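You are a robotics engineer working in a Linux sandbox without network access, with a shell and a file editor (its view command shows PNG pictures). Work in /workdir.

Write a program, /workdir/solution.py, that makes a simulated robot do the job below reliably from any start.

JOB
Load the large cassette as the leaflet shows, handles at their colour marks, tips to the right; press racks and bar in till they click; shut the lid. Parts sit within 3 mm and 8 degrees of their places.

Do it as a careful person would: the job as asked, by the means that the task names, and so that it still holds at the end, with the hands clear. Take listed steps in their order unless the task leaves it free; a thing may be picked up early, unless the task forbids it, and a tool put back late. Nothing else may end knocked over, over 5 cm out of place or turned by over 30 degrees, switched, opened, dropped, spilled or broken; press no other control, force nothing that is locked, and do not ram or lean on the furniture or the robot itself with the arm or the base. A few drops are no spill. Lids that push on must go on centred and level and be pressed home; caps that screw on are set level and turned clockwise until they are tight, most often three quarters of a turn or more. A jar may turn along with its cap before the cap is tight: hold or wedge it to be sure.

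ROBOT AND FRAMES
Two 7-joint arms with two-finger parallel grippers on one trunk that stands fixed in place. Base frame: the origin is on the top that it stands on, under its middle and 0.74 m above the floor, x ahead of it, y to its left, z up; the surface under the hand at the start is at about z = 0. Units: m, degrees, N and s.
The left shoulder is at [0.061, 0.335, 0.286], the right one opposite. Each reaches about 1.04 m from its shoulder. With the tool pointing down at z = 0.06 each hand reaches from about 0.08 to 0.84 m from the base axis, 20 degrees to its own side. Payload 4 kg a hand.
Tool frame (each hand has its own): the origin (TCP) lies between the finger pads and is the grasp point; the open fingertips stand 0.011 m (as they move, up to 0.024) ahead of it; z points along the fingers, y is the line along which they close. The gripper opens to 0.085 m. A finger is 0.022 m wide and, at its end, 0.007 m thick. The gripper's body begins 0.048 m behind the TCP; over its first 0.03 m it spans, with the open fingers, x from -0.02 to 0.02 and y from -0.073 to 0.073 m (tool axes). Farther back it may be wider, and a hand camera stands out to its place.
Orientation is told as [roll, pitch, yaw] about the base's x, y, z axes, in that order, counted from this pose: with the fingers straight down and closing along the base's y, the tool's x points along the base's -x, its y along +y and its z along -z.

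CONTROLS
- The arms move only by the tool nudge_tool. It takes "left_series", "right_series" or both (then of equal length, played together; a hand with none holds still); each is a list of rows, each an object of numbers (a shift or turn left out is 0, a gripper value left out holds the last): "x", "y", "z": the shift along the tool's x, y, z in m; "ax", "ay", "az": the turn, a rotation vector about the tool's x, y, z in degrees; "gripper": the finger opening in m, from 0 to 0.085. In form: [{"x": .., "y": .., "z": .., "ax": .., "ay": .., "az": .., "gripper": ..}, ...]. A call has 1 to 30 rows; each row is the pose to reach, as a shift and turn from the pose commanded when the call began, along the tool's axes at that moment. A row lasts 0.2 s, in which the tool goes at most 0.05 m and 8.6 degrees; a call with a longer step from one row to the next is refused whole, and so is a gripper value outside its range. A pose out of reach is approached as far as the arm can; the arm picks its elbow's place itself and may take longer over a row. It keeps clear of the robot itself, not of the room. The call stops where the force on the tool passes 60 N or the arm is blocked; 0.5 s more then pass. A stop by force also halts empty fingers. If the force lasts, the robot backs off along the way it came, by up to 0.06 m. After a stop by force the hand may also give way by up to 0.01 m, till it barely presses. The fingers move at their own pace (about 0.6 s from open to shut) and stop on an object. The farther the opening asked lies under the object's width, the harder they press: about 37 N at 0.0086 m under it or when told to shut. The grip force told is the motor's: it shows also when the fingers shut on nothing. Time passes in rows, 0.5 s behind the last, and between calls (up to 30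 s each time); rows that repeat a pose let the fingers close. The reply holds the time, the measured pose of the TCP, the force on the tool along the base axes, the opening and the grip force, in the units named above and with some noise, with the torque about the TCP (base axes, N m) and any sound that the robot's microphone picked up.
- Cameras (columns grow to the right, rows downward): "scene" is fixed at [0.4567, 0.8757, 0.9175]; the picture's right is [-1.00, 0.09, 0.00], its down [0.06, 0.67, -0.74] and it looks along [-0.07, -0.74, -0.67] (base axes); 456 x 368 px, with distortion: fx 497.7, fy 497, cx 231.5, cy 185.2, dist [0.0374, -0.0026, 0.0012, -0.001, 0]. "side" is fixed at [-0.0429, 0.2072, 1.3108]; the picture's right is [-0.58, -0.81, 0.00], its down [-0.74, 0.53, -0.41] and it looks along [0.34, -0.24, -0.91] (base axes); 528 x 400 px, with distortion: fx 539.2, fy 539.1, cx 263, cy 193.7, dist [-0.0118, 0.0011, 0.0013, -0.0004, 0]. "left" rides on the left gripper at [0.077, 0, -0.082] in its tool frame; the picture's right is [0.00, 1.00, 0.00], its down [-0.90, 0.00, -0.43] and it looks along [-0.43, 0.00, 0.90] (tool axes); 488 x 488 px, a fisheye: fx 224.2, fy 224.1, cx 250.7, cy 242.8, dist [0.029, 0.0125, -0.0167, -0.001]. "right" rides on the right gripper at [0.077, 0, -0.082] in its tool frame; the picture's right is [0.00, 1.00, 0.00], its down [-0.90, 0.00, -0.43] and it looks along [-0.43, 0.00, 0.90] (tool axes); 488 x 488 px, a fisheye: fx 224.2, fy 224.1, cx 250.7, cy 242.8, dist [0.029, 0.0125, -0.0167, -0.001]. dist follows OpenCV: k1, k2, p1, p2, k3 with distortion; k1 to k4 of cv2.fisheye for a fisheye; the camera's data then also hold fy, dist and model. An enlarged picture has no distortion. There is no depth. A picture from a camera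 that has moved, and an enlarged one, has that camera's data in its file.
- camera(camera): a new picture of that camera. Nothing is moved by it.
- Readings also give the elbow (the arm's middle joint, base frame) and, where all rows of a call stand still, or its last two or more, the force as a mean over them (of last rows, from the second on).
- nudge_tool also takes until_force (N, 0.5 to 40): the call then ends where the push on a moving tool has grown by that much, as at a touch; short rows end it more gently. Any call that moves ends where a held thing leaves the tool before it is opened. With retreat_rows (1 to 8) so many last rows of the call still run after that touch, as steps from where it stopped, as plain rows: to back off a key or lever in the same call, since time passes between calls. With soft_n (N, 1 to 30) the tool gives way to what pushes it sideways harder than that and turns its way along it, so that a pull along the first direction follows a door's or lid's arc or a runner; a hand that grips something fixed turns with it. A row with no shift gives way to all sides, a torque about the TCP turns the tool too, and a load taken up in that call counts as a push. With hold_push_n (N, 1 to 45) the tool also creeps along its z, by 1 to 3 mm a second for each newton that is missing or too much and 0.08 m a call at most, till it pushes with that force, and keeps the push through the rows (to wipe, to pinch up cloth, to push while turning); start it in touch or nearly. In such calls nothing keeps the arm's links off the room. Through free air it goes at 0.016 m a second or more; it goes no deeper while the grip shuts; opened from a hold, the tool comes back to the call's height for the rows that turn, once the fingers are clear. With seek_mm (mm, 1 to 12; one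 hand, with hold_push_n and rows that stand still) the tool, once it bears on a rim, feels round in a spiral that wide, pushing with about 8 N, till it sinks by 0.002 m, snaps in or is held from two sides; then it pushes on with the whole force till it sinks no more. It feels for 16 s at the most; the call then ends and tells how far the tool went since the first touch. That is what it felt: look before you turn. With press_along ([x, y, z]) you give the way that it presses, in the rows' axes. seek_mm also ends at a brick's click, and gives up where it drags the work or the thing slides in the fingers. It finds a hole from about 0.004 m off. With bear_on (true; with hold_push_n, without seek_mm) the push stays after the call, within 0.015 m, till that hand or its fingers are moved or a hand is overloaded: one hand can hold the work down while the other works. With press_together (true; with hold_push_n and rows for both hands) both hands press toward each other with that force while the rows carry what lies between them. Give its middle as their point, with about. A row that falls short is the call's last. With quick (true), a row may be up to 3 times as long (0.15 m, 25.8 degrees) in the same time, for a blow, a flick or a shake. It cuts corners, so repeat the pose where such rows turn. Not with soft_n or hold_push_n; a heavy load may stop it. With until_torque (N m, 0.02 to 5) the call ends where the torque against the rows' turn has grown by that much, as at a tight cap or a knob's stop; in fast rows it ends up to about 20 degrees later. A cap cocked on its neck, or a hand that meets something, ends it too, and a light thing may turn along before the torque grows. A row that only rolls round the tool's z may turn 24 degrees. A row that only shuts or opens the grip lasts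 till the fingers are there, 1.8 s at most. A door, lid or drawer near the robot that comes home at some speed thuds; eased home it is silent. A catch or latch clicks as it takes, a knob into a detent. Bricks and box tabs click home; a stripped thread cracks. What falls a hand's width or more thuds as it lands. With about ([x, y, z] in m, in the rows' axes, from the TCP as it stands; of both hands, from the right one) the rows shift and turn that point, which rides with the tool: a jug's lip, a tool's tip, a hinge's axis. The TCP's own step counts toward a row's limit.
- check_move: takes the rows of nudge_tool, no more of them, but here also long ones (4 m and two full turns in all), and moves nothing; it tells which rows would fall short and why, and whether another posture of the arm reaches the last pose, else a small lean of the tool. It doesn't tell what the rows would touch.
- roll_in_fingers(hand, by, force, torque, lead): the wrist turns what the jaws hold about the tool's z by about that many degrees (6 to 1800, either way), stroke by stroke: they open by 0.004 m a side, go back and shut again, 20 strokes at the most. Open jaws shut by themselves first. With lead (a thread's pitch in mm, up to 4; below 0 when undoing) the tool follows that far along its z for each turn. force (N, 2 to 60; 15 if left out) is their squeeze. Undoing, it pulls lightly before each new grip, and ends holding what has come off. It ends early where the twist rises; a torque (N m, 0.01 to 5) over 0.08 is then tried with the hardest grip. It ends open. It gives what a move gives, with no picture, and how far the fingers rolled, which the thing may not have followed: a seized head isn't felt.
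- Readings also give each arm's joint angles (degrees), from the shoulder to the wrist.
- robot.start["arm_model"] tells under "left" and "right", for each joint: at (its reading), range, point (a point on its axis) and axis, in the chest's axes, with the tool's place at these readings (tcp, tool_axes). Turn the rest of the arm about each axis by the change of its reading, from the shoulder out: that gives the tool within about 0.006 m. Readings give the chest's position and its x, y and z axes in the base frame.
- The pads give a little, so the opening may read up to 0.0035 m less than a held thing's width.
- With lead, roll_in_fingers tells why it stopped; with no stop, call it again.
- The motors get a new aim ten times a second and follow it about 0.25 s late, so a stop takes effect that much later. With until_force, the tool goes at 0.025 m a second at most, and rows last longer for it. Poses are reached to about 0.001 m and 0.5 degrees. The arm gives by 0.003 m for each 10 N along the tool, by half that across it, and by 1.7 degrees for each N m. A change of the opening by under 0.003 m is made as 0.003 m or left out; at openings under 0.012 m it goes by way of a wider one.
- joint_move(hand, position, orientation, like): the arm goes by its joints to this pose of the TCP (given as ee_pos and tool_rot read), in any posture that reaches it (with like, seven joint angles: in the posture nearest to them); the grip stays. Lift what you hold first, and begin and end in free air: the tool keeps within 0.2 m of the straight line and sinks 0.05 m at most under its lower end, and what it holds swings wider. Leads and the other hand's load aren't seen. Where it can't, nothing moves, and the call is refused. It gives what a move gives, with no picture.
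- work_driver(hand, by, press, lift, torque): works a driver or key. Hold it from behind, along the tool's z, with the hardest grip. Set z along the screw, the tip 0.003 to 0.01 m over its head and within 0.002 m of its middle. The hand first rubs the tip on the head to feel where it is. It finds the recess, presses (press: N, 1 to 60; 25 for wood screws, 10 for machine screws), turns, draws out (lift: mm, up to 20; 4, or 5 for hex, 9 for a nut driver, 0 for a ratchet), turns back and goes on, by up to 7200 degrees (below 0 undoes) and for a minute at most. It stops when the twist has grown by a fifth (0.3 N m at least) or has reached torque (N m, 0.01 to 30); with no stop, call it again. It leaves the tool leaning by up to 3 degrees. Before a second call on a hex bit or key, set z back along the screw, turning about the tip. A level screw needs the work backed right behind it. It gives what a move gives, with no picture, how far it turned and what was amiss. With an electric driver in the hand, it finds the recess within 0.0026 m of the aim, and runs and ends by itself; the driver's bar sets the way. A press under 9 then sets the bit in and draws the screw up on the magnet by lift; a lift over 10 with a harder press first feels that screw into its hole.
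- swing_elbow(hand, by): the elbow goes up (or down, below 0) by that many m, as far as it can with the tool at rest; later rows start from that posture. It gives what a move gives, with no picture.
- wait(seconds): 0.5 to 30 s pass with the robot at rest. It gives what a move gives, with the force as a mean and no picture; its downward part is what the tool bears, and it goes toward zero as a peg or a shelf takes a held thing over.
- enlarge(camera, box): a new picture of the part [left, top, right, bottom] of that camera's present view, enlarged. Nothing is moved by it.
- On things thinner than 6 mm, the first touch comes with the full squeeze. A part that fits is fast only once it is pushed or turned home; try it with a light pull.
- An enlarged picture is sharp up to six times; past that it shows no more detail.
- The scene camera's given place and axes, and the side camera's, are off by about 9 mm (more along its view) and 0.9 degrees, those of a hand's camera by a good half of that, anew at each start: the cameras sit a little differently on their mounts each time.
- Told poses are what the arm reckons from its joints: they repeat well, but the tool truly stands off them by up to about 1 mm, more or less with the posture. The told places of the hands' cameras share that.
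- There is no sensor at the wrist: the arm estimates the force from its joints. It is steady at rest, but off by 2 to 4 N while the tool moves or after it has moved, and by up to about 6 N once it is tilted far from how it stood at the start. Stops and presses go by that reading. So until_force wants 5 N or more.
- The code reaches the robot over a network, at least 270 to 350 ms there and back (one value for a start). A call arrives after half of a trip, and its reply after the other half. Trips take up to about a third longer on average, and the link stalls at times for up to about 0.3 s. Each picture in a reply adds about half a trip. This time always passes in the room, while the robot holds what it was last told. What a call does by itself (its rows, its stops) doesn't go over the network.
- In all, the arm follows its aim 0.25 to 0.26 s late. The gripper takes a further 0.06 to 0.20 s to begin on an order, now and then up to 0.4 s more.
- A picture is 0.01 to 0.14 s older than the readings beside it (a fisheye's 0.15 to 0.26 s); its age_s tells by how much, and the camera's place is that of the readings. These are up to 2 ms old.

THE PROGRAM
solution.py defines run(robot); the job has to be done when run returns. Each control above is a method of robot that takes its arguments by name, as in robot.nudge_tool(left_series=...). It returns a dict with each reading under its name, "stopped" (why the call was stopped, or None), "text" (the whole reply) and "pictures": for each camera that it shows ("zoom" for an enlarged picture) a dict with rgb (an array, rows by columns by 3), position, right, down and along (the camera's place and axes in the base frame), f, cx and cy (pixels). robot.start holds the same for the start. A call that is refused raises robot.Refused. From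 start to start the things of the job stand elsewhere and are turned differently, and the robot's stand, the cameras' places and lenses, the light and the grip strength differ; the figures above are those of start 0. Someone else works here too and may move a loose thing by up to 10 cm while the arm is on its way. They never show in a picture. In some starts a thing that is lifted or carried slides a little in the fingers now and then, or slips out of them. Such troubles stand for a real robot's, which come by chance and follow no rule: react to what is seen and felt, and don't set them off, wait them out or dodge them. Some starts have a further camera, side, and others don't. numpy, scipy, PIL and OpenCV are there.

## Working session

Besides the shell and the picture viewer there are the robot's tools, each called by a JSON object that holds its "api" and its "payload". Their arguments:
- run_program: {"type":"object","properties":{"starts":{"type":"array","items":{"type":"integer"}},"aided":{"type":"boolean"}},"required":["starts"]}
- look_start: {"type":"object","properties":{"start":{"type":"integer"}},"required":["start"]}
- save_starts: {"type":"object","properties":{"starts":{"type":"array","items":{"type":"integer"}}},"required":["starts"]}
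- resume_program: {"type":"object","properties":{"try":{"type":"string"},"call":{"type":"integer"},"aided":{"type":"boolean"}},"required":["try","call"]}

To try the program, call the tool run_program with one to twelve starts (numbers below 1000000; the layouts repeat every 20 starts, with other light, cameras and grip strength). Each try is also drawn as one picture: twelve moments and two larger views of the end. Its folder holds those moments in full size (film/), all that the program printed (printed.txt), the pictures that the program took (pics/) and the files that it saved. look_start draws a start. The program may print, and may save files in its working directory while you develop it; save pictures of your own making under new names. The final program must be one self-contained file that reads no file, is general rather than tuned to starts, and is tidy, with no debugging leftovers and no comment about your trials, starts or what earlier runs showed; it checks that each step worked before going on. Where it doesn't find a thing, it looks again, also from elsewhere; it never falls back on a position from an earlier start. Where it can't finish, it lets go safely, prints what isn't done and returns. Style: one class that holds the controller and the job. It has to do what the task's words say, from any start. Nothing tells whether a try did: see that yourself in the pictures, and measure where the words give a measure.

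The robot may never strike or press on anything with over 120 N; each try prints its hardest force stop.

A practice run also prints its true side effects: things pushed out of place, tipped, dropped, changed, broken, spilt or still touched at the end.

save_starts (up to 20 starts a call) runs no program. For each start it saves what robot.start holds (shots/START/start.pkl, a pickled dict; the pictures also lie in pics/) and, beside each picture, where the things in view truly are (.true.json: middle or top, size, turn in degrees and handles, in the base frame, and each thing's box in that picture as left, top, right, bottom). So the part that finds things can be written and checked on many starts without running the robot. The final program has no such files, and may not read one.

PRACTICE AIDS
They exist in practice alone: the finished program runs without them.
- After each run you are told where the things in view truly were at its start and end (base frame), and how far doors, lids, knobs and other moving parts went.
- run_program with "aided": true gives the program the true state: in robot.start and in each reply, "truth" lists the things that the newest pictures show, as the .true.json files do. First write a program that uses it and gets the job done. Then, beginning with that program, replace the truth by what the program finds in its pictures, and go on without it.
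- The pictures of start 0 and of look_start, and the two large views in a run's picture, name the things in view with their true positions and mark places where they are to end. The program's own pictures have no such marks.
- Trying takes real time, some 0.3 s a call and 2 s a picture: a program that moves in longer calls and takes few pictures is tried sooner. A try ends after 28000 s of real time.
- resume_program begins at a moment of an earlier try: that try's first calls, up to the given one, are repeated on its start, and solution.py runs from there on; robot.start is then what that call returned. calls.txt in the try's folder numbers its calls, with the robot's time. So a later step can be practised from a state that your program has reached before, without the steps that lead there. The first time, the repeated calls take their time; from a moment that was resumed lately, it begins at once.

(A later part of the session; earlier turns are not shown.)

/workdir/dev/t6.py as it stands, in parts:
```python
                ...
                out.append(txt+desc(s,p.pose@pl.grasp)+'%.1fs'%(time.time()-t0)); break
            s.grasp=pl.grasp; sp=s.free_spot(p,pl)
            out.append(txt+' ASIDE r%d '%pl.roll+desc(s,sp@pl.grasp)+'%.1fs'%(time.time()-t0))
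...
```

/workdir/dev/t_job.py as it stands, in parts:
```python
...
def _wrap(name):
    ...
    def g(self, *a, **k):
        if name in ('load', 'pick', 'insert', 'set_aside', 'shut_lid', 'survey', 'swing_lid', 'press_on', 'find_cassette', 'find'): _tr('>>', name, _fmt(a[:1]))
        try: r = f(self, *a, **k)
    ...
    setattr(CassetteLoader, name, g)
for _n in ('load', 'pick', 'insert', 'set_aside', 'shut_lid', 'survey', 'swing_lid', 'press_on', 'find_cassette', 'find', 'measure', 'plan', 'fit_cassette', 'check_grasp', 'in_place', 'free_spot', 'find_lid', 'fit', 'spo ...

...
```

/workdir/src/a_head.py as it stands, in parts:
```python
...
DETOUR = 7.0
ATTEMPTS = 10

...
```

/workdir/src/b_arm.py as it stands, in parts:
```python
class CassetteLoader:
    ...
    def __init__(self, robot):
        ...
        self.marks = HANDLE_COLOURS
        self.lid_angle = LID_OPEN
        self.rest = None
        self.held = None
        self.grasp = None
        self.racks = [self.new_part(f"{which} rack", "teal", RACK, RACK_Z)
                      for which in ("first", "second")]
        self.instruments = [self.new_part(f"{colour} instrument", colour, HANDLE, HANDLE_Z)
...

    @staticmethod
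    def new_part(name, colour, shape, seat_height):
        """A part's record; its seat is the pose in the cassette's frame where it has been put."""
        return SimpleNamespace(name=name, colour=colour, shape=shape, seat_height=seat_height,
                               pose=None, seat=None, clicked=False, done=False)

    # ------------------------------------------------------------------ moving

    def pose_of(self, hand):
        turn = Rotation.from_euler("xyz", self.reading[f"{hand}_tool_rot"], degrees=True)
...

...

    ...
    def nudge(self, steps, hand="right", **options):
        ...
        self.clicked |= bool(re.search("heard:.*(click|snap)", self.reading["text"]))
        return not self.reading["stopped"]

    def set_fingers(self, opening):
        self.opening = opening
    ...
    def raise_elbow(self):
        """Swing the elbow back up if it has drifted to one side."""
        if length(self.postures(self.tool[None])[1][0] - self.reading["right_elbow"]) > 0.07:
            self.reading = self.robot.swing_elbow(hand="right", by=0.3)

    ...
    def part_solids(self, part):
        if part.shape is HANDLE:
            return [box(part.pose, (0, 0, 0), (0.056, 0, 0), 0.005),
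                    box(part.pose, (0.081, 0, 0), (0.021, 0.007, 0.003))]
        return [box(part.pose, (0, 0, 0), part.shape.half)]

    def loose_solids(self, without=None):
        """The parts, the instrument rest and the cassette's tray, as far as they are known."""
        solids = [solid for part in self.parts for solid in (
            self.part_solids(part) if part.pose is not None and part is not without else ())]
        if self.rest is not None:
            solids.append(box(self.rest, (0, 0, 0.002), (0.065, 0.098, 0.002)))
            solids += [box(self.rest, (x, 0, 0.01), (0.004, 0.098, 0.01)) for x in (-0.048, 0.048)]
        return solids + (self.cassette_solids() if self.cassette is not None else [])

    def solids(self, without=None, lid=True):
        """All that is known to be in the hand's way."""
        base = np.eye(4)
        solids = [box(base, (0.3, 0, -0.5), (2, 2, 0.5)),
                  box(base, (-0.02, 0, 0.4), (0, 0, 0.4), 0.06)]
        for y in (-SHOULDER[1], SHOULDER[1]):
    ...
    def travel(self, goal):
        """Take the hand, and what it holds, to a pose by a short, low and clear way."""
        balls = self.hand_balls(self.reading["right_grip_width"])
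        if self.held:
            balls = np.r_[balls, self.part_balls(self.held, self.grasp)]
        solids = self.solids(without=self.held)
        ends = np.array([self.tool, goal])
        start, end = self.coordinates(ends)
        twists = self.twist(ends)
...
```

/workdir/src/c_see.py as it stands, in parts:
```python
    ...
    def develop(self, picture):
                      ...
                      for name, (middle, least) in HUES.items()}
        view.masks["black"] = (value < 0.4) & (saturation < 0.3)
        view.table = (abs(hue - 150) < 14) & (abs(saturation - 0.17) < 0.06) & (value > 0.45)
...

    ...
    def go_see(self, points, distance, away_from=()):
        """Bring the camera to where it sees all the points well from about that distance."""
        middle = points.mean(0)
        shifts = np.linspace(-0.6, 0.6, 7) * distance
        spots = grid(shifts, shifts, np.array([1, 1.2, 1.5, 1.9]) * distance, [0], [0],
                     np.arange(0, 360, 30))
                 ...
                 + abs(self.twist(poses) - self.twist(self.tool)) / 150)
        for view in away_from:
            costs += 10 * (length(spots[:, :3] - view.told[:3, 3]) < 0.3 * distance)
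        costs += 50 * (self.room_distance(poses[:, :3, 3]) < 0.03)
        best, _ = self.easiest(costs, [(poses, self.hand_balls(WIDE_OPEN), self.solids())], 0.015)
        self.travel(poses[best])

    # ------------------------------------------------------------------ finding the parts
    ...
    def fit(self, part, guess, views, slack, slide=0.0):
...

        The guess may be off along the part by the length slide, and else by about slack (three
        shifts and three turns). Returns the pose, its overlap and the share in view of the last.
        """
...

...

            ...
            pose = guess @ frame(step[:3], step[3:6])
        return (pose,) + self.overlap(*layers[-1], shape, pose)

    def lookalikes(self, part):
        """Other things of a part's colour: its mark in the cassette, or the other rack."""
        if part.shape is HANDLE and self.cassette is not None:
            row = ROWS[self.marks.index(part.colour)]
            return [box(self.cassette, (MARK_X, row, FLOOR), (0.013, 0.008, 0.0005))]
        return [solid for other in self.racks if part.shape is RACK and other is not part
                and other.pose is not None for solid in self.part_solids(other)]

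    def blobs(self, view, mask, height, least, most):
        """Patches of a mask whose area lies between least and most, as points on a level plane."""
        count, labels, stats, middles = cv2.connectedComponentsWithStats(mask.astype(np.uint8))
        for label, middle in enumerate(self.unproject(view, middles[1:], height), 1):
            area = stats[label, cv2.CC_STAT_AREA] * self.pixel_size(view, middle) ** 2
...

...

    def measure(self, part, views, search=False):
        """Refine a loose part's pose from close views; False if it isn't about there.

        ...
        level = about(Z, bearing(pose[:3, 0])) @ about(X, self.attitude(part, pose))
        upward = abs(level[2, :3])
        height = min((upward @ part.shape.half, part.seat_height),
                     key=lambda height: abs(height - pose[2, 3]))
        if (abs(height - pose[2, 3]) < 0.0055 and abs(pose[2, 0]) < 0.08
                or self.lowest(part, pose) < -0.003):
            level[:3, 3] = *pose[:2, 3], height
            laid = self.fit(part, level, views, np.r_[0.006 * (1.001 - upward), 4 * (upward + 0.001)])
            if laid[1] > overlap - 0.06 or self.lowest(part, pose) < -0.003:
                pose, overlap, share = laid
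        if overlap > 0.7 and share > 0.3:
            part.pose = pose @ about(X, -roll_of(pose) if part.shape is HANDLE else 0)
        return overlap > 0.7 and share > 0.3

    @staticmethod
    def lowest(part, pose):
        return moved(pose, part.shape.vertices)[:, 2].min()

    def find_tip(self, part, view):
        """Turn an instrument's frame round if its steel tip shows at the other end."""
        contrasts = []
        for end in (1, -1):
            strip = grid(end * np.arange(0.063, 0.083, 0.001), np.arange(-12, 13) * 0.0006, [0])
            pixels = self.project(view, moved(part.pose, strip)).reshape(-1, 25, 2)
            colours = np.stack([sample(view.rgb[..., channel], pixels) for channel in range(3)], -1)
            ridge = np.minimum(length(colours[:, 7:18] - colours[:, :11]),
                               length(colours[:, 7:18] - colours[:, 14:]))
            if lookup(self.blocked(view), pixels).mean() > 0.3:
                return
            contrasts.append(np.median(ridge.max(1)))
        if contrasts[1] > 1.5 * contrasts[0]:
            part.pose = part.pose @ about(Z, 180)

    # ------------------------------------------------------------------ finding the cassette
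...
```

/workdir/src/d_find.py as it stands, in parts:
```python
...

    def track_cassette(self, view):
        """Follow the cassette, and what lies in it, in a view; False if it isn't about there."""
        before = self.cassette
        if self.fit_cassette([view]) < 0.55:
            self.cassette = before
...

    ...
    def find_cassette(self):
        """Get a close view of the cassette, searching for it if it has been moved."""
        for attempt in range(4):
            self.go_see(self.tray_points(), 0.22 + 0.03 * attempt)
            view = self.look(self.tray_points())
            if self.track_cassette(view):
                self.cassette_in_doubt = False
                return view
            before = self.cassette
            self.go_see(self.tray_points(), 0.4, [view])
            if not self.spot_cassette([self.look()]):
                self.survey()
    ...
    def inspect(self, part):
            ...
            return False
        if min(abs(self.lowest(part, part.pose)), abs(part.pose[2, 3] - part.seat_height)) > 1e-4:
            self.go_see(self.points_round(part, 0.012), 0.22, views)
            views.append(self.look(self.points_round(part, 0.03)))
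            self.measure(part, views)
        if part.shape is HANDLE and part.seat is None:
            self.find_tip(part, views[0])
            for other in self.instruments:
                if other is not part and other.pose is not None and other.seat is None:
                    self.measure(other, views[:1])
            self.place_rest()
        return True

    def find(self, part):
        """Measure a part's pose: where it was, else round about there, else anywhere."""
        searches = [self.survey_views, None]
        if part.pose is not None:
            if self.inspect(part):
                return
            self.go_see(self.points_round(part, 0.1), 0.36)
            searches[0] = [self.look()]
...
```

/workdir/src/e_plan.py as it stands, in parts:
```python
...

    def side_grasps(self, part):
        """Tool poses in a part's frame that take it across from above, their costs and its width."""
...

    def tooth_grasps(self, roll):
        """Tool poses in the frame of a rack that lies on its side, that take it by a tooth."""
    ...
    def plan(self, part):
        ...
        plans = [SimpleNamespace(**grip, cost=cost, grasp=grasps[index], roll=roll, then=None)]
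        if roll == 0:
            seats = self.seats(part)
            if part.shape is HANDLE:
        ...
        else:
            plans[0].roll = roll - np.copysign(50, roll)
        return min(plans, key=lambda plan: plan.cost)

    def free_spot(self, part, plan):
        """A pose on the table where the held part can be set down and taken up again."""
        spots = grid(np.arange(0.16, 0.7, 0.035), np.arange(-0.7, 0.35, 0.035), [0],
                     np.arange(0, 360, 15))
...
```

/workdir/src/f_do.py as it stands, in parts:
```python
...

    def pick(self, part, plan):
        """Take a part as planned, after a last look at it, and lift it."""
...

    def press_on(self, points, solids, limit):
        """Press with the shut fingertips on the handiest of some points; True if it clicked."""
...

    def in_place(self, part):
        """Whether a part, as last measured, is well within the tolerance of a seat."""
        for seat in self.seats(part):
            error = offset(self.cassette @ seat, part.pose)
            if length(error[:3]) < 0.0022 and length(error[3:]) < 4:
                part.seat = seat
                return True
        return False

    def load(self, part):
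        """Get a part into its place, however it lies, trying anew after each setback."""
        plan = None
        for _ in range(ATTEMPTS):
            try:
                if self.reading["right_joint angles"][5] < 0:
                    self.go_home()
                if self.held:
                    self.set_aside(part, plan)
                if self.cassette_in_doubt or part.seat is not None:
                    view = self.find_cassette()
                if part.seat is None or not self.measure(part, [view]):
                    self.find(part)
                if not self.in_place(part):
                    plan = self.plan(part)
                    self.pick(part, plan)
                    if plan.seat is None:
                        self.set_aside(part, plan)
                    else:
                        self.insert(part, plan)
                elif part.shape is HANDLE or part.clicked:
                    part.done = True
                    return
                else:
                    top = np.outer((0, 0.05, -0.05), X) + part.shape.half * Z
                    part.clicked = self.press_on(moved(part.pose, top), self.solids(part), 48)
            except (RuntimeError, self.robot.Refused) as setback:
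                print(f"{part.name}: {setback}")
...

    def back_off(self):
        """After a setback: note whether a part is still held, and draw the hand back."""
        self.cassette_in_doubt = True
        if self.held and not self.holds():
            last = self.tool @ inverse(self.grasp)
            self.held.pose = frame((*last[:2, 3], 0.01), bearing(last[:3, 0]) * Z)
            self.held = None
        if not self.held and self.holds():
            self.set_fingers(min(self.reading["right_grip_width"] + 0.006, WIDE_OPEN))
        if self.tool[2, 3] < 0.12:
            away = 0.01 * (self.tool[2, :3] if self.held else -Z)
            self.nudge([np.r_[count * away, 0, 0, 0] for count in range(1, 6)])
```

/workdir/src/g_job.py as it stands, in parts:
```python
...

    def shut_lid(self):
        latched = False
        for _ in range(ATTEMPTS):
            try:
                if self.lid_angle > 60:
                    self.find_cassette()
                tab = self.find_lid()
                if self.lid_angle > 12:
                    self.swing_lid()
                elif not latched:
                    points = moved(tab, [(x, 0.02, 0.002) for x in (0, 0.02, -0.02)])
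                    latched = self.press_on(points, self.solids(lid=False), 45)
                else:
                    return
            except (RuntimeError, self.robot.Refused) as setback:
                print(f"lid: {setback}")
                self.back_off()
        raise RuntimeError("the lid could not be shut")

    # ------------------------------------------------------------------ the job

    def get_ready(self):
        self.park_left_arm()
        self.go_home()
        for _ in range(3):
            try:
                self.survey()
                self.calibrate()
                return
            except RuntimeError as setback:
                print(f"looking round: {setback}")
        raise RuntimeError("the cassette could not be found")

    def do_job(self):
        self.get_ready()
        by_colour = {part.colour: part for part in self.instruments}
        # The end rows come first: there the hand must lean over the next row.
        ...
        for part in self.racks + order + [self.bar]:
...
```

```bash
cd /workdir/dev; grep -n -E ">>|!!|check_grasp|left the tool" ../runs/010_start0/trace.txt | cut -c1-170 | sed -n 1,70p; cat > t7.py <<'E'
from lg import *
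log=load('010',0); s=CassetteLoader(Stub(log[0][2]))
first=[n for n,e in enumerate(log) if e[0]=='camera'][:1]
pick=[int(x) for x in sys.argv[1:]]
V=[v for v in views_of(log,s,set(pick+first)) if v.n in pick]
ims=[]
for v in V:
    val=v.rgb.max(2); val=val/np.percentile(val[~v.blind][::7],75)
    ims.append(cv2.applyColorMap((val/0.6*255).clip(0,255).astype(np.uint8),cv2.COLORMAP_JET))
mont([bgr(v) for v in V]+ims,'/workdir/v/a.png',len(V),0.45)
E
python t7.py 159 180 186
```

```text
4:>> survey []
35:>> load [first rack P(0.4123 -0.3800 0.0046 y179.3 p0.1 r89.9)]
36:>> find [first rack P(0.4123 -0.3800 0.0046 y179.3 p0.1 r89.9)]
42:>> pick [first rack P(0.4090 -0.3751 0.0060 y-179.5 p-0.0 r90.0)]
51:>> set_aside [first rack P(0.4097 -0.3741 0.0060 y-179.3 p0.0 r90.0)]
53:   check_grasp  -> None in tool P(0.0150 0.0013 -0.0248 y-90.3 p0.2 r81.1) ov=0.91/0.71
58:   check_grasp  -> None in tool P(0.0149 0.0016 -0.0246 y-90.3 p0.4 r80.8) ov=0.91/0.71
64:>> find [first rack P(0.6150 -0.1400 0.0088 y-165.0 p0.0 r0.0)]
70:>> pick [first rack P(0.6153 -0.1444 0.0088 y-165.2 p-0.0 r0.0)]
80:>> insert [first rack P(0.6153 -0.1460 0.0088 y-165.2 p-0.0 r-0.0)]
81:#51 nudge t=111 [0.5099, -0.1561, 0.0889] [-0.5, 0.3, 153.4] F [-0.3, 2.1, -0.1] g 0.0 q [38, 39, 27, 98, -23, 48, -27] stopped in row 6 (right hand): the held thing l
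82:  !! insert stopped in row 6 (right hand): the held thing left the tool; the commanded pose is now the measured one
84:>> find_cassette []
89:>> find [first rack P(0.5101 -0.1560 0.0100 y153.4 p0.0 r0.0)]
96:>> pick [first rack P(0.5449 -0.1541 0.0088 y166.5 p-0.0 r-0.0)]
105:  !! pick the fingers missed it
107:>> find_cassette []
111:>> find [first rack P(0.5447 -0.1562 0.0088 y166.4 p-0.0 r-0.0)]
118:>> pick [first rack P(0.5728 -0.2327 0.0088 y164.3 p0.0 r0.0)]
128:>> insert [first rack P(0.5716 -0.2340 0.0088 y164.2 p-0.0 r-0.0)]
132:   check_grasp  -> None in tool P(-0.0002 0.0017 -0.0245 y0.2 p-0.1 r-0.2) ov=0.95/1.00
136:   check_grasp  -> None in tool P(0.0002 0.0009 -0.0254 y0.3 p-0.6 r-0.3) ov=0.97/1.00
147:>> find_cassette []
153:>> load [second rack P(0.3032 -0.3132 0.0046 y179.9 p-3.6 r1.9)]
154:>> find [second rack P(0.3032 -0.3132 0.0046 y179.9 p-3.6 r1.9)]
160:>> pick [second rack P(0.3004 -0.3086 0.0088 y-179.8 p-0.0 r-0.0)]
169:>> insert [second rack P(0.3005 -0.3096 0.0088 y-180.0 p-0.0 r-0.0)]
173:   check_grasp  -> None in tool P(-0.0250 0.0019 -0.0197 y0.2 p-10.4 r0.1) ov=0.95/1.00
177:   check_grasp  -> None in tool P(-0.0246 0.0015 -0.0195 y0.4 p-10.7 r0.3) ov=0.96/1.00
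190:>> find_cassette []
196:>> load [black instrument P(0.3369 0.0558 0.0091 y113.2 p-1.7 r0.0)]
197:>> find [black instrument P(0.3369 0.0558 0.0091 y113.2 p-1.7 r0.0)]
210:>> pick [black instrument P(0.3329 0.0645 0.0050 y-66.2 p0.0 r0.0)]
217:  !! pick it has moved
219:>> find_cassette []
224:>> find [black instrument P(0.3383 0.0544 0.0050 y-66.6 p0.0 r0.0)]
237:>> pick [black instrument P(0.3354 0.0583 0.0050 y-66.2 p0.0 r-0.0)]
246:  !! pick the fingers met something
248:>> find_cassette []
253:>> find [black instrument P(0.3381 0.0553 0.0050 y-66.6 p-0.0 r0.0)]
266:>> pick [black instrument P(0.3343 0.0586 0.0050 y-66.2 p0.0 r0.0)]
277:>> set_aside [black instrument P(0.3383 0.0557 0.0050 y-66.6 p-0.0 r-0.0)]
279:   check_grasp  -> None in tool P(-0.0230 0.0015 -0.0077 y-0.4 p-31.4 r-0.2) ov=0.93/1.00
284:   check_grasp  -> None in tool P(-0.0233 0.0018 -0.0048 y-0.2 p-29.7 r-0.1) ov=0.94/1.00
290:>> find [black instrument P(0.5100 -0.2100 0.0050 y-90.0 p0.0 r0.0)]
302:>> pick [black instrument P(0.5116 -0.2091 0.0050 y-90.2 p-0.0 r-0.0)]
312:>> insert [black instrument P(0.5095 -0.2054 0.0050 y-90.4 p0.0 r-0.0)]
316:  !! check_grasp it is not in the fingers as it should be
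317:  !! insert it is not in the fingers as it should be
319:>> set_aside [black instrument P(0.5095 -0.2054 0.0050 y-90.4 p0.0 r-0.0)]
321:  !! check_grasp it is not in the fingers as it should be
322:  !! set_aside it is not in the fingers as it should be
323:>> set_aside [black instrument P(0.5095 -0.2054 0.0050 y-90.4 p0.0 r-0.0)]
325:  !! check_grasp it is not in the fingers as it should be
326:  !! set_aside it is not in the fingers as it should be
327:>> set_aside [black instrument P(0.5095 -0.2054 0.0050 y-90.4 p0.0 r-0.0)]
329:  !! check_grasp it is not in the fingers as it should be
330:  !! set_aside it is not in the fingers as it should be
331:>> set_aside [black instrument P(0.5095 -0.2054 0.0050 y-90.4 p0.0 r-0.0)]
333:  !! check_grasp it is not in the fingers as it should be
334:  !! set_aside it is not in the fingers as it should be
335:>> set_aside [black instrument P(0.5095 -0.2054 0.0050 y-90.4 p0.0 r-0.0)]
337:  !! check_grasp it is not in the fingers as it should be
338:  !! set_aside it is not in the fingers as it should be
339:>> set_aside [black instrument P(0.5095 -0.2054 0.0050 y-90.4 p0.0 r-0.0)]
341:  !! check_grasp it is not in the fingers as it should be
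342:  !! set_aside it is not in the fingers as it should be
343:  !! load the black instrument could not be put in place
```

View /workdir/v/a.png

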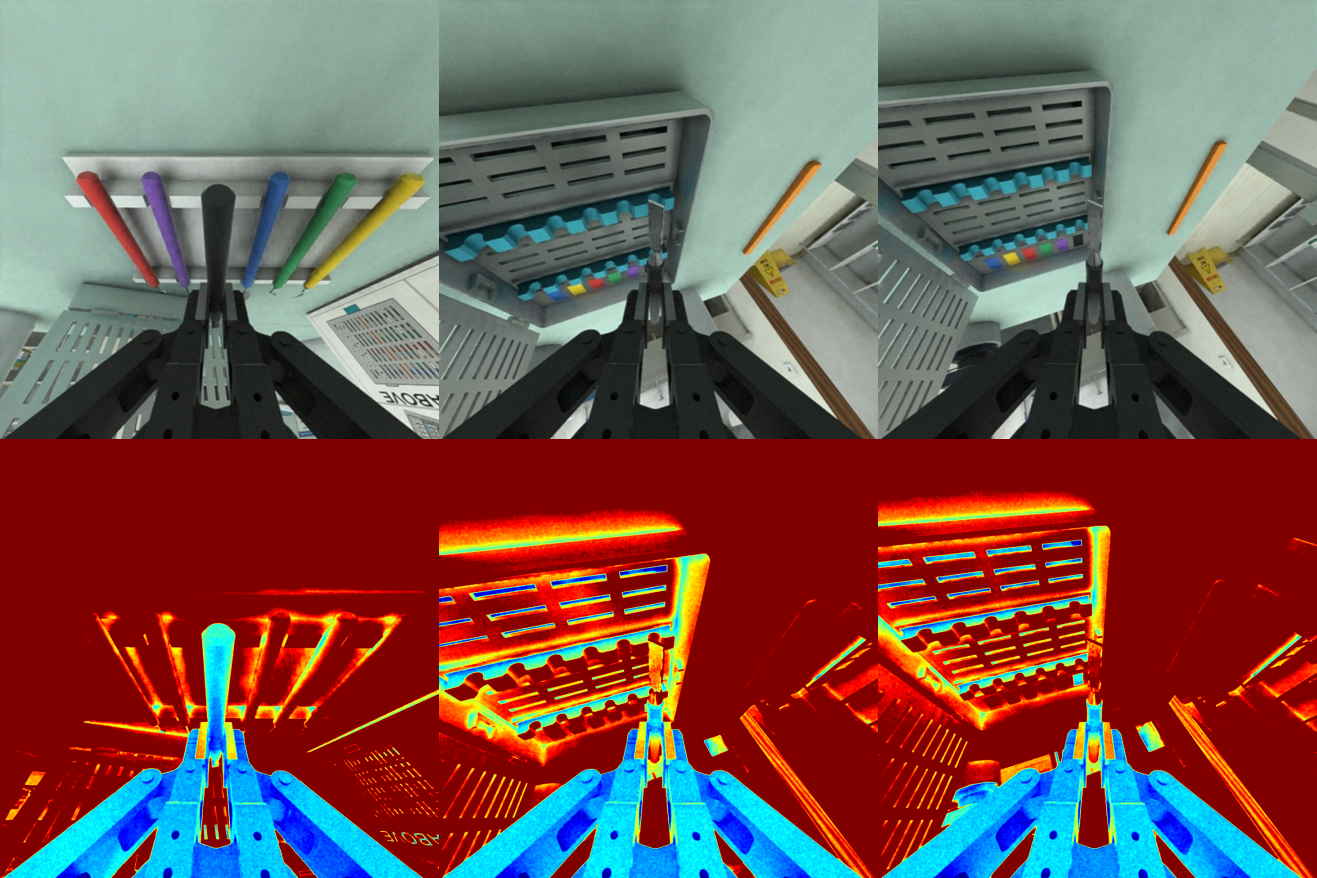

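```bash
cd /workdir; cp -r src dev/src_010; python - <<'E'
import re
def sub(path, old, new, count=1):
    s=open(path).read()
    assert s.count(old)>=1, (path, old)
    if count==1: assert s.count(old)==1, (path, old, s.count(old))
    open(path,'w').write(s.replace(old,new))
B,C,D,E_,F,G,A=['src/'+n for n in('b_arm.py','c_see.py','d_find.py','e_plan.py','f_do.py','g_job.py','a_head.py')]
sub(A,'ATTEMPTS = 10','ATTEMPTS = 16')
sub(B,'''                               pose=None, seat=None, clicked=False, done=False)''','''                               pose=None, seat=None, clicked=False, done=False, attempts=0)''')
sub(B,'''        self.grasp = None
        self.racks''','''        self.grasp = None
        self.plan = None
        self.racks''')
sub(B,'''        return not self.reading["stopped"]

    def set_fingers''','''        if self.held:
            self.held.pose = self.tool @ inverse(self.grasp)
        return not self.reading["stopped"]

    def set_fingers''')
sub(B,'self.reading["right_elbow"]) > 0.07','self.reading["right_elbow"]) > 0.09')
sub(B,'''    @staticmethod
    def part_balls(part, grasp):
        """Balls that fill a part that is held, in the tool frame."""
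        half = part.shape.half
        radius = half[1:].mean()
        front = half[0] + (0.043 if part.shape is HANDLE else 0)
        spine = np.outer(np.linspace(radius - half[0], front - radius, 22), X)
        return np.c_[moved(inverse(grasp), spine), np.full(len(spine), radius)]
''','''    def laden_balls(self):
        """Balls that fill the hand as it is now, and the part that it holds."""
        balls = self.hand_balls(self.reading["right_grip_width"])
        if not self.held:
            return balls
        half = self.held.shape.half
        radius = half[1:].mean()
        front = half[0] + (0.043 if self.held.shape is HANDLE else 0)
        spine = np.outer(np.linspace(radius - half[0], front - radius, 22), X)
        return np.r_[balls, np.c_[moved(inverse(self.grasp), spine), np.full(22, radius)]]
''')
sub(B,'''        balls = self.hand_balls(self.reading["right_grip_width"])
        if self.held:
            balls = np.r_[balls, self.part_balls(self.held, self.grasp)]
        solids = self.solids(without=self.held)
''','''        balls, solids = self.laden_balls(), self.solids(without=self.held)
''')
sub(C,'view.masks["black"] = (value < 0.4)','view.masks["black"] = (value < 0.36)')
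sub(C,'''        """Bring the camera to where it sees all the points well from about that distance."""''',
'''        """Bring the camera to where it sees all the points well from about that distance.

        It keeps to one side, across the points' length, of the places of the views away_from.
        """''')
sub(C,'''        for view in away_from:
            costs += 10 * (length(spots[:, :3] - view.told[:3, 3]) < 0.3 * distance)
''','''        across = np.linalg.svd((points - middle)[:, :2])[2][1]
        for view in away_from:
            costs += 10 * (abs((spots[:, :2] - view.told[:2, 3]) @ across) < 0.28 * distance)
''')
sub(C,'''        best, _ = self.easiest(costs, [(poses, self.hand_balls(WIDE_OPEN), self.solids())], 0.015)
        self.travel(poses[best])
''','''        stage = poses, self.laden_balls(), self.solids(without=self.held)
        self.travel(poses[self.easiest(costs, [stage], 0.015)[0]])
''')
sub(C,'''        shifts and three turns). Returns the pose, its overlap and the share in view of the last.''','''        shifts and three turns). Returns the pose, its overlap and the share of it in view.''')
sub(C,'''        return (pose,) + self.overlap(*layers[-1], shape, pose)
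''','''        overlaps, shares = np.array([self.overlap(*layer, shape, pose) for layer in layers]).T
        return pose, np.average(overlaps, weights=shares + 1e-6), shares.mean()
''')
sub(C,'''    def measure(self, part, views, search=False):''','''    @staticmethod
    def level_slack(pose):
        """How far a part may be from a guess whose height and tilt are known."""
        upward = abs(pose[2, :3])
        return np.r_[0.006 * (1.001 - upward), 4 * (upward + 0.001)]

    def measure(self, part, views, search=False, least_share=0.3):''')
sub(C,'''        upward = abs(level[2, :3])
        height = min((upward @ part.shape.half, part.seat_height),
                     key=lambda height: abs(height - pose[2, 3]))
        if (abs(height - pose[2, 3]) < 0.0055 and abs(pose[2, 0]) < 0.08
                or self.lowest(part, pose) < -0.003):
            level[:3, 3] = *pose[:2, 3], height
            laid = self.fit(part, level, views, np.r_[0.006 * (1.001 - upward), 4 * (upward + 0.001)])
            if laid[1] > overlap - 0.06 or self.lowest(part, pose) < -0.003:
                pose, overlap, share = laid
        if overlap > 0.7 and share > 0.3:
            part.pose = pose @ about(X, -roll_of(pose) if part.shape is HANDLE else 0)
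        return overlap > 0.7 and share > 0.3

    @staticmethod
    def lowest(part, pose):
        return moved(pose, part.shape.vertices)[:, 2].min()
''','''        height = min((abs(level[2, :3]) @ part.shape.half, part.seat_height),
                     key=lambda height: abs(height - pose[2, 3]))
        sunken = moved(pose, part.shape.vertices)[:, 2].min() < -0.003
        if sunken or (abs(height - pose[2, 3]) < 0.004 and abs(pose[2, 0]) < 0.06):
            level[:3, 3] = *pose[:2, 3], height
            laid = self.fit(part, level, views, self.level_slack(level))
            if sunken or laid[1] > overlap - 0.06:
                pose, overlap, share = laid
        found = overlap > 0.7 and share > least_share
        if found:
            part.pose = pose @ about(X, -roll_of(pose) if part.shape is HANDLE else 0)
        return found
''')
sub(C,'''    def find_tip(self, part, view):
        """Turn an instrument's frame round if its steel tip shows at the other end."""
        contrasts = []
        for end in (1, -1):
            strip = grid(end * np.arange(0.063, 0.083, 0.001), np.arange(-12, 13) * 0.0006, [0])
            pixels = self.project(view, moved(part.pose, strip)).reshape(-1, 25, 2)
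            colours = np.stack([sample(view.rgb[..., channel], pixels) for channel in range(3)], -1)
            ridge = np.minimum(length(colours[:, 7:18] - colours[:, :11]),
                               length(colours[:, 7:18] - colours[:, 14:]))
            if lookup(self.blocked(view), pixels).mean() > 0.3:
                return
            contrasts.append(np.median(ridge.max(1)))
        if contrasts[1] > 1.5 * contrasts[0]:
            part.pose = part.pose @ about(Z, 180)
''','''    def find_tip(self, part, views):
        """Turn an instrument's frame round if its steel tip shows at the other end."""
        contrasts = []
        for end in (1, -1):
            strip = grid(end * np.arange(0.063, 0.083, 0.001), np.arange(-12, 13) * 0.0006, [0])
            seen = []
            for view in views:
                pixels = self.project(view, moved(part.pose, strip)).reshape(-1, 25, 2)
                colours = np.stack([sample(plane, pixels) for plane in cv2.split(view.rgb)], -1)
                ridge = np.minimum(length(colours[:, 7:18] - colours[:, :11]),
                                   length(colours[:, 7:18] - colours[:, 14:]))
                if lookup(self.blocked(view), pixels).mean() < 0.3:
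                    seen.append(np.median(ridge.max(1)))
            contrasts.append(np.mean(seen or [0.065]))
        if contrasts[1] > 1.5 * contrasts[0]:
            part.pose = part.pose @ about(Z, 180)
''')
sub(D,'''    def track_cassette(self, view):
        """Follow the cassette, and what lies in it, in a view; False if it isn't about there."""
        before = self.cassette
        if self.fit_cassette([view]) < 0.55:''','''    def track_cassette(self, views):
        """Follow the cassette, and what lies in it, in views; False if it isn't about there."""
        before = self.cassette
        if self.fit_cassette(views) < 0.55:''')
sub(D,'''        """Get a close view of the cassette, searching for it if it has been moved."""
        for attempt in range(4):
            self.go_see(self.tray_points(), 0.22 + 0.03 * attempt)
            view = self.look(self.tray_points())
            if self.track_cassette(view):
                self.cassette_in_doubt = False
                return view
            before = self.cassette
            self.go_see(self.tray_points(), 0.4, [view])
''','''        """Get two close views of the cassette, searching for it if it has been moved."""
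        for attempt in range(4):
            views = []
            for _ in range(2):
                self.go_see(self.tray_points(), 0.22 + 0.03 * attempt, views)
                views.append(self.look(self.tray_points()))
            if self.track_cassette(views):
                self.cassette_in_doubt = False
                return views
            before = self.cassette
            self.go_see(self.tray_points(), 0.4)
''')
s=open(D).read()
a=s.index('        if min(abs(self.lowest(part'); b=s.index('    def find(self, part)')
s=s[:a]+'''        self.go_see(self.points_round(part, 0.012), 0.22, views)
        views.append(self.look(self.points_round(part, 0.07)))
        if not self.measure(part, views):
            return False
        if part.shape is HANDLE and not self.in_tray(part):
            self.find_tip(part, views)
            for other in self.instruments:
                if other is not part and other.pose is not None and not self.in_tray(other):
                    self.measure(other, views, least_share=0.75)
            self.place_rest()
        return True

    def in_tray(self, part):
        """Whether a part lies in the cassette or on it."""
        return (part.pose is not None
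                and (abs(inverse(self.cassette) @ part.pose)[:2, 3] < (0.102, 0.09)).all())

'''+s[b:]
open(D,'w').write(s)
E
grep -n "lowest\|part_balls\|self.plan\|find_tip" src/*.py
```

```text
src/b_arm.py:24:        self.plan = None
src/c_see.py:291:    def find_tip(self, part, views):
src/d_find.py:107:            self.find_tip(part, views)
src/f_do.py:128:                    plan = self.plan(part)
```

```bash
cd /workdir; cat > dev/ed.py <<'E'
def sub(path, old, new, count=1):
    s=open(path).read()
    assert s.count(old)>=1, (path, old)
    if count==1: assert s.count(old)==1, (path, old, s.count(old))
    open(path,'w').write(s.replace(old,new))
def cut(path, start, end, new):
    s=open(path).read(); assert s.count(start)==1,(path,start,s.count(start)); a=s.index(start); b=s.index(end,a) if end else len(s)
    open(path,'w').write(s[:a]+new+s[b:])
B,C,D,E_,F,G,A=['/workdir/src/'+n for n in('b_arm.py','c_see.py','d_find.py','e_plan.py','f_do.py','g_job.py','a_head.py')]
E
cd dev; python - <<'E'
from ed import *
sub(A,'ATTEMPTS = 16','ATTEMPTS = 30')
sub(B,'clicked=False, done=False, attempts=0)','plan=None, clicked=False, done=False)')
sub(B,'        self.plan = None\n','')
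sub(B,'self.cassette_in_doubt = False','self.tray_in_doubt = False')
sub(B,'        self.lid_angle = LID_OPEN\n','        self.lid_angle = LID_OPEN\n        self.latched = False\n')
sub(D,'                self.cassette_in_doubt = False\n','')
sub(C,'if contrasts[1] > 1.5 * contrasts[0]:','if contrasts[1] > max(1.5 * contrasts[0], 0.06):')
sub(D,'''        if part.shape is HANDLE and not self.in_tray(part):
            self.find_tip(part, views)
''','''        if part.shape is HANDLE and part.seat is None:
            self.find_tip(part, views)
''')
cut(C,'    def lookalikes(self, part):','    def blobs(','''    def lookalikes(self, part):
        """What may be mistaken for a part, or hide it: its mark and the bar, or the other rack."""
        others = [self.bar] if part.shape is HANDLE else self.racks if part.shape is RACK else []
        solids = [solid for other in others if other is not part and other.pose is not None
                  and (part.shape is RACK or other.seat is not None)
                  for solid in self.part_solids(other)]
        if part.shape is HANDLE and part is not self.held:
            row = ROWS[self.marks.index(part.colour)]
            solids.append(box(self.cassette, (MARK_X, row, FLOOR), (0.013, 0.008, 0.0005)))
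        return solids

''')
sub(C,'''        if part.shape is HANDLE and part is not self.held:
            row''','''        if part.shape is HANDLE:
            row''')
cut(E_,'''        if part.shape is HANDLE:
            middle, places''','    def tooth_grasps','''        if part.shape is HANDLE:
            middle, places, leans = 0.01, np.r_[-0.04, -0.015:0.021:0.005], np.arange(-28, 29, 7)
        else:
            middle, places, leans = 0, np.linspace(-0.05, 0.05, 5), [0]
        place, lean, pitch, flip = grid(places, leans, np.arange(-40, 41, 10), (0, 180)).T
        depth = 0.0075 if roll else min(height - 0.0005 * (part.shape is BAR), 0.0105)
        tips = (max(height / 2 - depth, 0.0015 - part.pose[2, 3])
                + FINGER_HALF_WIDTH * np.sin(np.radians(abs(pitch))))
        grasps = (about(X, lean - roll) @ frame(np.outer(middle + place, X) + np.outer(tips, Z))
                  @ about(Y, pitch) @ about(Z, flip) @ DOWN @ frame(-self.fingertip(width) * Z))
        # The camera should see a good length of the part, from the fingers to its end.
        eyes, side = (grasps @ self.mount)[:, :3, 3], np.sign(grasps[:, 0, 0])
        near, far = (unit(np.outer(x, X) - eyes)
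                     for x in (middle + place + 0.015 * side, part.shape.half[0] * side))
        unseen = (18 - np.degrees(length(far - near))).clip(0)
        return (grasps, (pitch / 20) ** 2 + (lean / 25) ** 2 + abs(place) / 0.025 + (unseen / 4) ** 2,
                width)

''')
sub(E_,'''        if roll == 0:
            seats''','''        if roll == 0 and self.is_due(part):
            seats''')
sub(E_,'''        else:
            plans[0].roll = roll - np.copysign(50, roll)''','''        elif roll:
            plans[0].roll = roll - np.copysign(50, roll)''')
sub(E_,'''    def side_grasps(''','''    def is_due(self, part):
        """Whether all that belongs under a part is in its place."""
        return all(other.done for other in self.parts if other.seat_height < part.seat_height)

    def side_grasps(''')
sub(E_,'''    def free_spot(self, part, plan):
        """A pose on the table where the held part can be set down and taken up again."""
''','''    def free_spot(self, part):
        """A pose on the table where the held part can be set down and taken up again."""
        plan = part.plan
''')
cut(F,'    def pick(self, part, plan):','    def press_on(','''    def pick(self, part):
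        """Take a part as planned, after a last look at it, and lift it."""
        plan = part.plan
        self.travel(part.pose @ plan.grasp @ frame(-APPROACH * Z))
        self.set_fingers(plan.opening)
        view = self.look(self.points_round(part, 0.02))
        pose, overlap, _ = self.fit(part, part.pose, [view], self.level_slack(part.pose), 0.008)
        change = offset(part.pose, pose)
        if overlap < 0.65 or length(change[:3]) > 0.008 or length(change[3:]) > 6:
            raise RuntimeError(f"the {part.name} is no longer where it was")
        part.pose, goal = pose, pose @ plan.grasp
        self.glide(goal @ frame(-0.03 * Z), step=0.015)
        if self.feel(goal, 9):
            raise RuntimeError(f"the fingers met something by the {part.name}")
        self.set_fingers(plan.squeeze)
        if abs(self.reading["right_grip_width"] + 0.0004 - plan.width) > 0.0024:
            raise RuntimeError(f"the fingers missed the {part.name}")
        self.held, self.grasp, part.seat, part.clicked = part, plan.grasp, None, False
        lifted = frame(0.012 * Z) @ goal
        self.glide(lifted, lifted @ frame(-0.04 * Z), step=0.01)

    def check_grasp(self, slide):
        """Look how the held part sits in the fingers now; returns the view."""
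        part = self.held
        view = self.look(moved(self.tool, grid((-0.04, 0.11), (-0.08, 0.08), (0, 0.06))))
        axes = abs(self.grasp[:3, :3])
        turns = axes @ (0.7, 4, 0.7) * (0.01 if part.shape is HANDLE else 1, 1, 1)
        pose, overlap, _ = self.fit(part, part.pose, [view],
                                    np.r_[axes @ (0.005, 0.001, 0.002), turns], slide)
        if not self.holds():
            raise RuntimeError(f"the {part.name} has slipped out")
        if overlap > 0.65:
            part.pose, self.grasp = pose, inverse(pose) @ self.tool
        return view

    def let_go(self, opening):
        """Open the fingers a little and draw them back along themselves."""
        self.set_fingers(opening)
        self.held = None
        self.glide(self.tool @ frame(-0.02 * Z), step=0.005)
        self.glide(self.tool @ frame(-0.03 * Z))

    def set_aside(self):
        """Set the held part down on a free spot of the table, rolled as planned."""
        part, plan = self.held, self.held.plan
        self.check_grasp(0.04 * (plan.squeeze == 0))
        spot = self.free_spot(part)
        self.travel(frame(APPROACH * Z) @ spot @ self.grasp)
        self.check_grasp(0.012 * (plan.squeeze == 0))
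        self.glide(frame(0.015 * Z) @ spot @ self.grasp, step=0.015)
        self.feel(spot @ self.grasp, 7)
        self.let_go(plan.opening)
        lying = about(X, 90 * round(plan.roll / 90))
        part.pose = frame((*spot[:2, 3], abs(lying[2, :3]) @ part.shape.half),
                          bearing(spot[:3, 0]) * Z) @ lying

    def insert(self):
        """Bring the held part to its seat, measuring both on the way, and press it home."""
        part, plan = self.held, self.held.plan
        inward = -np.copysign(0.02, plan.seat[1, 3]) * (part.shape is HANDLE)

        def above_seat(height, across=0.0, along=0.0, tilt=0.0):
            return (self.cassette @ frame((0, across, height)) @ plan.seat
                    @ frame(along * X, tilt * Y) @ self.grasp)

        self.travel(above_seat(APPROACH, inward))
        for slide, across in ((0.04, inward / 2), (0.008, 0)):
            if not self.track_cassette([self.check_grasp(slide)]):
                raise RuntimeError("the cassette is no longer where it was")
            balls = self.hand_balls(plan.width)
            gaps = self.distance(moved(above_seat(0), balls[:, :3]), self.solids(without=part))
            if (gaps - balls[:, 3]).min() < -0.004:
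                raise RuntimeError(f"the {part.name} has slid too far in the fingers")
            self.glide(above_seat(0.024 if across else 0.02, across), step=0.01)
        if part.shape is BAR:
            # It only just fits between the walls: one end goes in first and finds its wall.
            self.glide(above_seat(0.02, 0, -0.0025, 4), above_seat(0.012, 0, -0.0025, 4),
                       above_seat(0.012, 0, 0.0015, 4), above_seat(0.008, 0, 0.0012), step=0.002)
            self.grasp = frame(0.0012 * X) @ self.grasp
        idle_force, self.clicked, self.tray_in_doubt = self.force[2], False, True
        self.feel(above_seat(-0.0005), 8)
        if self.tool[2, 3] - above_seat(0)[2, 3] > 0.005:
            raise RuntimeError(f"the {part.name} does not go in")
        if part.shape is not HANDLE:
            self.press(idle_force, 32)
        self.let_go(plan.width + 0.005)
        part.pose, part.seat, part.clicked = self.cassette @ plan.seat, plan.seat, self.clicked

''')
cut(F,'    def in_place(self, part):','    def back_off(','''    def in_place(self, part):
        """Whether a part, as last measured, is well within the tolerance of a seat."""
        for seat in self.seats(part):
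            error = offset(self.cassette @ seat, part.pose)
            if length(error[:3]) < (0.0027 if part.done else 0.002) and length(error[4:]) < 4:
                part.seat = seat
                return self.attitude(part, part.pose) == 0
        return False

    def review(self):
        """Look into the cassette and note which parts are in their places for good."""
        views = self.find_cassette()
        for part in reversed(self.parts):
            if part.seat is not None and not (self.bar.done or part.done and part.clicked):
                part.done = (self.measure(part, views) and self.in_place(part)
                             and (part.shape is HANDLE or part.clicked))
        self.tray_in_doubt = False

    def advance(self, part):
        """Take a part, however it lies, one step nearer to its place."""
        self.find(part)
        if not (self.in_place(part) and self.is_due(part)):
            part.plan = self.plan(part)
            self.pick(part)
            if part.plan.seat is None:
                self.set_aside()
            else:
                self.insert()
        elif part.shape is HANDLE or part.clicked:
            part.done = True
        else:
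            top = np.outer((0, 0.05, -0.05), X) + part.shape.half * Z
            part.clicked = self.press_on(moved(part.pose, top), self.solids(part), 48)
            self.tray_in_doubt = True

''')
cut(F,'    def back_off(',None,'''    def back_off(self):
        """After a setback: note whether a part is still held, and draw the hand back."""
        self.tray_in_doubt = True
        if self.held and not self.holds():
            last = self.held.pose
            self.held.pose = frame((*last[:2, 3], 0.01), bearing(last[:3, 0]) * Z)
            self.held = None
        if not self.held and self.holds():
            self.set_fingers(min(self.reading["right_grip_width"] + 0.006, WIDE_OPEN))
        if self.tool[2, 3] < 0.12:
            away = 0.01 * (self.tool[2, :3] if self.held else -Z)
            self.nudge([np.r_[count * away, 0, 0, 0] for count in range(1, 6)])
''')
cut(G,'    def shut_lid(self):',None,'''    def shut_lid(self):
        """Take the lid one step nearer to being shut; True once it is seen to be."""
        if self.lid_angle > 60:
            self.find_cassette()
        tab = self.find_lid()
        if self.lid_angle > 12:
            self.swing_lid()
        elif not self.latched:
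            points = moved(tab, [(x, 0.02, 0.002) for x in (0, 0.02, -0.02)])
            self.latched = self.press_on(points, self.solids(lid=False), 45)
        else:
            return True
        return False

    # ------------------------------------------------------------------ the job

    def get_ready(self):
        self.park_left_arm()
        self.go_home()
        self.survey()
        self.calibrate()
        return True

    def load(self, count):
        """Take the next step in loading the cassette; True once so many parts are in place."""
        if self.reading["right_joint angles"][5] < 0:
            self.go_home()
        if self.tray_in_doubt:
            self.review()
        elif self.held:
            self.set_aside()
        else:
            # The end rows come first, since there the hand must lean over the next row.
            by_colour = {part.colour: part for part in self.instruments}
            order = [by_colour[self.marks[row]] for row in (0, 5, 4, 3, 2, 1)]
            waiting = [part for part in self.racks + order + [self.bar] if not part.done]
            astray = [part for part in waiting if self.in_tray(part)]
            self.advance(max(astray, key=lambda part: part.pose[2, 3], default=waiting[0]))
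        return sum(part.done for part in self.parts) >= count

    def persist(self, step, *arguments):
        """Repeat a step until it has reached its goal, backing off after each setback."""
        for _ in range(ATTEMPTS):
            try:
                if step(*arguments):
                    return
            except (RuntimeError, self.robot.Refused) as setback:
                print(f"Setback: {setback}")
                self.back_off()
        raise RuntimeError("too many setbacks")

    def do_job(self):
        self.persist(self.get_ready)
        for count in range(1, len(self.parts) + 1):
            self.persist(self.load, count)
        self.persist(self.shut_lid)
        self.go_see(self.tray_points(), 0.35)
''')
sub('t_job.py',"if name in ('load', 'pick',","if name in ('advance', 'review', 'pick',")
sub('t_job.py',"for _n in ('load', 'pick',","for _n in ('advance', 'review', 'pick',")
sub('t6.py','s.grasp=pl.grasp; sp=s.free_spot(p,pl)','s.grasp=pl.grasp; p.plan=pl; sp=s.free_spot(p)')
E
./mk.sh; time python t6.py 0 4 8
```

```text
1438 dev/core.py
start 0 rest True map 0.2s
   fir 0.0 [0.41 -0.36 lean 10 tw 85] ASIDE r18 [0.58 -0.15 lean 62 tw 113]0.1s
   bla 4.4 [0.34 0.07 lean 24 tw 56][0.31 -0.23 lean 34 tw 129]0.5s
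   blu 9.7 [0.37 0.06 lean 0 tw 62] ASIDE r0 [0.15 0.08 lean 0 tw -137]1.7s
   blu 10.5 [0.16 0.07 lean 10 tw 49] ASIDE r0 [0.20 0.14 lean 10 tw -49]1.5s
   blu 9.8 [0.20 0.14 lean 10 tw 132] ASIDE r0 [0.20 0.14 lean 10 tw 132]1.4s
   blu 9.8 [0.20 0.14 lean 10 tw 132] ASIDE r0 [0.20 0.14 lean 10 tw 132]1.4s
   red 7.0 [0.27 0.04 lean 7 tw 57][0.31 -0.16 lean 0 tw 149]0.7s
   pur 7.4 [0.30 0.05 lean 0 tw 56][0.31 -0.21 lean 0 tw 158]0.7s
   hol 7.2 [0.29 -0.44 lean 10 tw 22] ASIDE r0 [0.51 -0.11 lean 10 tw -96]0.1s
   hol 7.2 [0.51 -0.11 lean 10 tw 84] ASIDE r0 [0.51 -0.10 lean 10 tw -108]0.1s
   hol 7.2 [0.51 -0.10 lean 10 tw -108] ASIDE r0 [0.51 -0.10 lean 10 tw -108]0.1s
   hol 7.2 [0.51 -0.10 lean 10 tw -108] ASIDE r0 [0.51 -0.10 lean 10 tw -108]0.1s
start 4 rest True map 0.1s
   sec 0.0 [0.08 -0.71 lean 10 tw 53] ASIDE r18 [0.60 -0.61 lean 62 tw 98]0.1s
   bla 8.1 [0.32 -0.32 lean 21 tw 68][0.24 -0.63 lean 21 tw -100]0.7s
   blu 4.9 [0.35 -0.32 lean 21 tw 63][0.24 -0.51 lean 34 tw -105]0.2s
   red 4.3 [0.26 -0.32 lean 21 tw 63][0.24 -0.56 lean 21 tw -103]0.1s
start 8 rest True map 0.1s
   sec 0.0 [0.38 -0.10 lean 10 tw -64] ASIDE r18 [0.48 -0.12 lean 62 tw 122]0.1s
   bla 5.3 [0.23 0.09 lean 17 tw 32][0.19 -0.17 lean 36 tw 110]0.4s
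   blu 11.8 [0.25 0.10 lean 10 tw 25] ASIDE r0 [0.45 -0.11 lean 10 tw 113]1.7s
   blu 10.0 [0.45 -0.11 lean 10 tw 113] ASIDE r0 [0.43 -0.10 lean 10 tw -56]1.5s
   blu 10.0 [0.43 -0.10 lean 10 tw -56] ASIDE r0 [0.43 -0.10 lean 10 tw -56]1.4s
   blu 10.0 [0.43 -0.10 lean 10 tw -56] ASIDE r0 [0.43 -0.10 lean 10 tw -56]1.4s
   red 8.1 [0.16 0.10 lean 10 tw 15] ASIDE r0 [0.41 0.11 lean 10 tw -139]1.4s
   gre 3.7 [0.29 0.10 lean 17 tw -139][0.18 -0.13 lean 10 tw -43]0.3s
   pur 8.7 [0.19 0.10 lean 10 tw 18] ASIDE r0 [0.41 0.10 lean 10 tw 35]1.5s
   hol 7.7 [0.28 -0.33 lean 10 tw -12] ASIDE r0 [0.41 0.11 lean 10 tw 35]0.1s
   hol 7.2 [0.41 0.11 lean 10 tw 35] ASIDE r0 [0.41 0.11 lean 10 tw 35]0.1s
   hol 7.2 [0.41 0.11 lean 10 tw 35] ASIDE r0 [0.41 0.11 lean 10 tw 35]0.1s
   hol 7.2 [0.41 0.11 lean 10 tw 35] ASIDE r0 [0.41 0.11 lean 10 tw 35]0.1s
real	0m40.874s
user	0m40.759s
sys	0m0.761s
```

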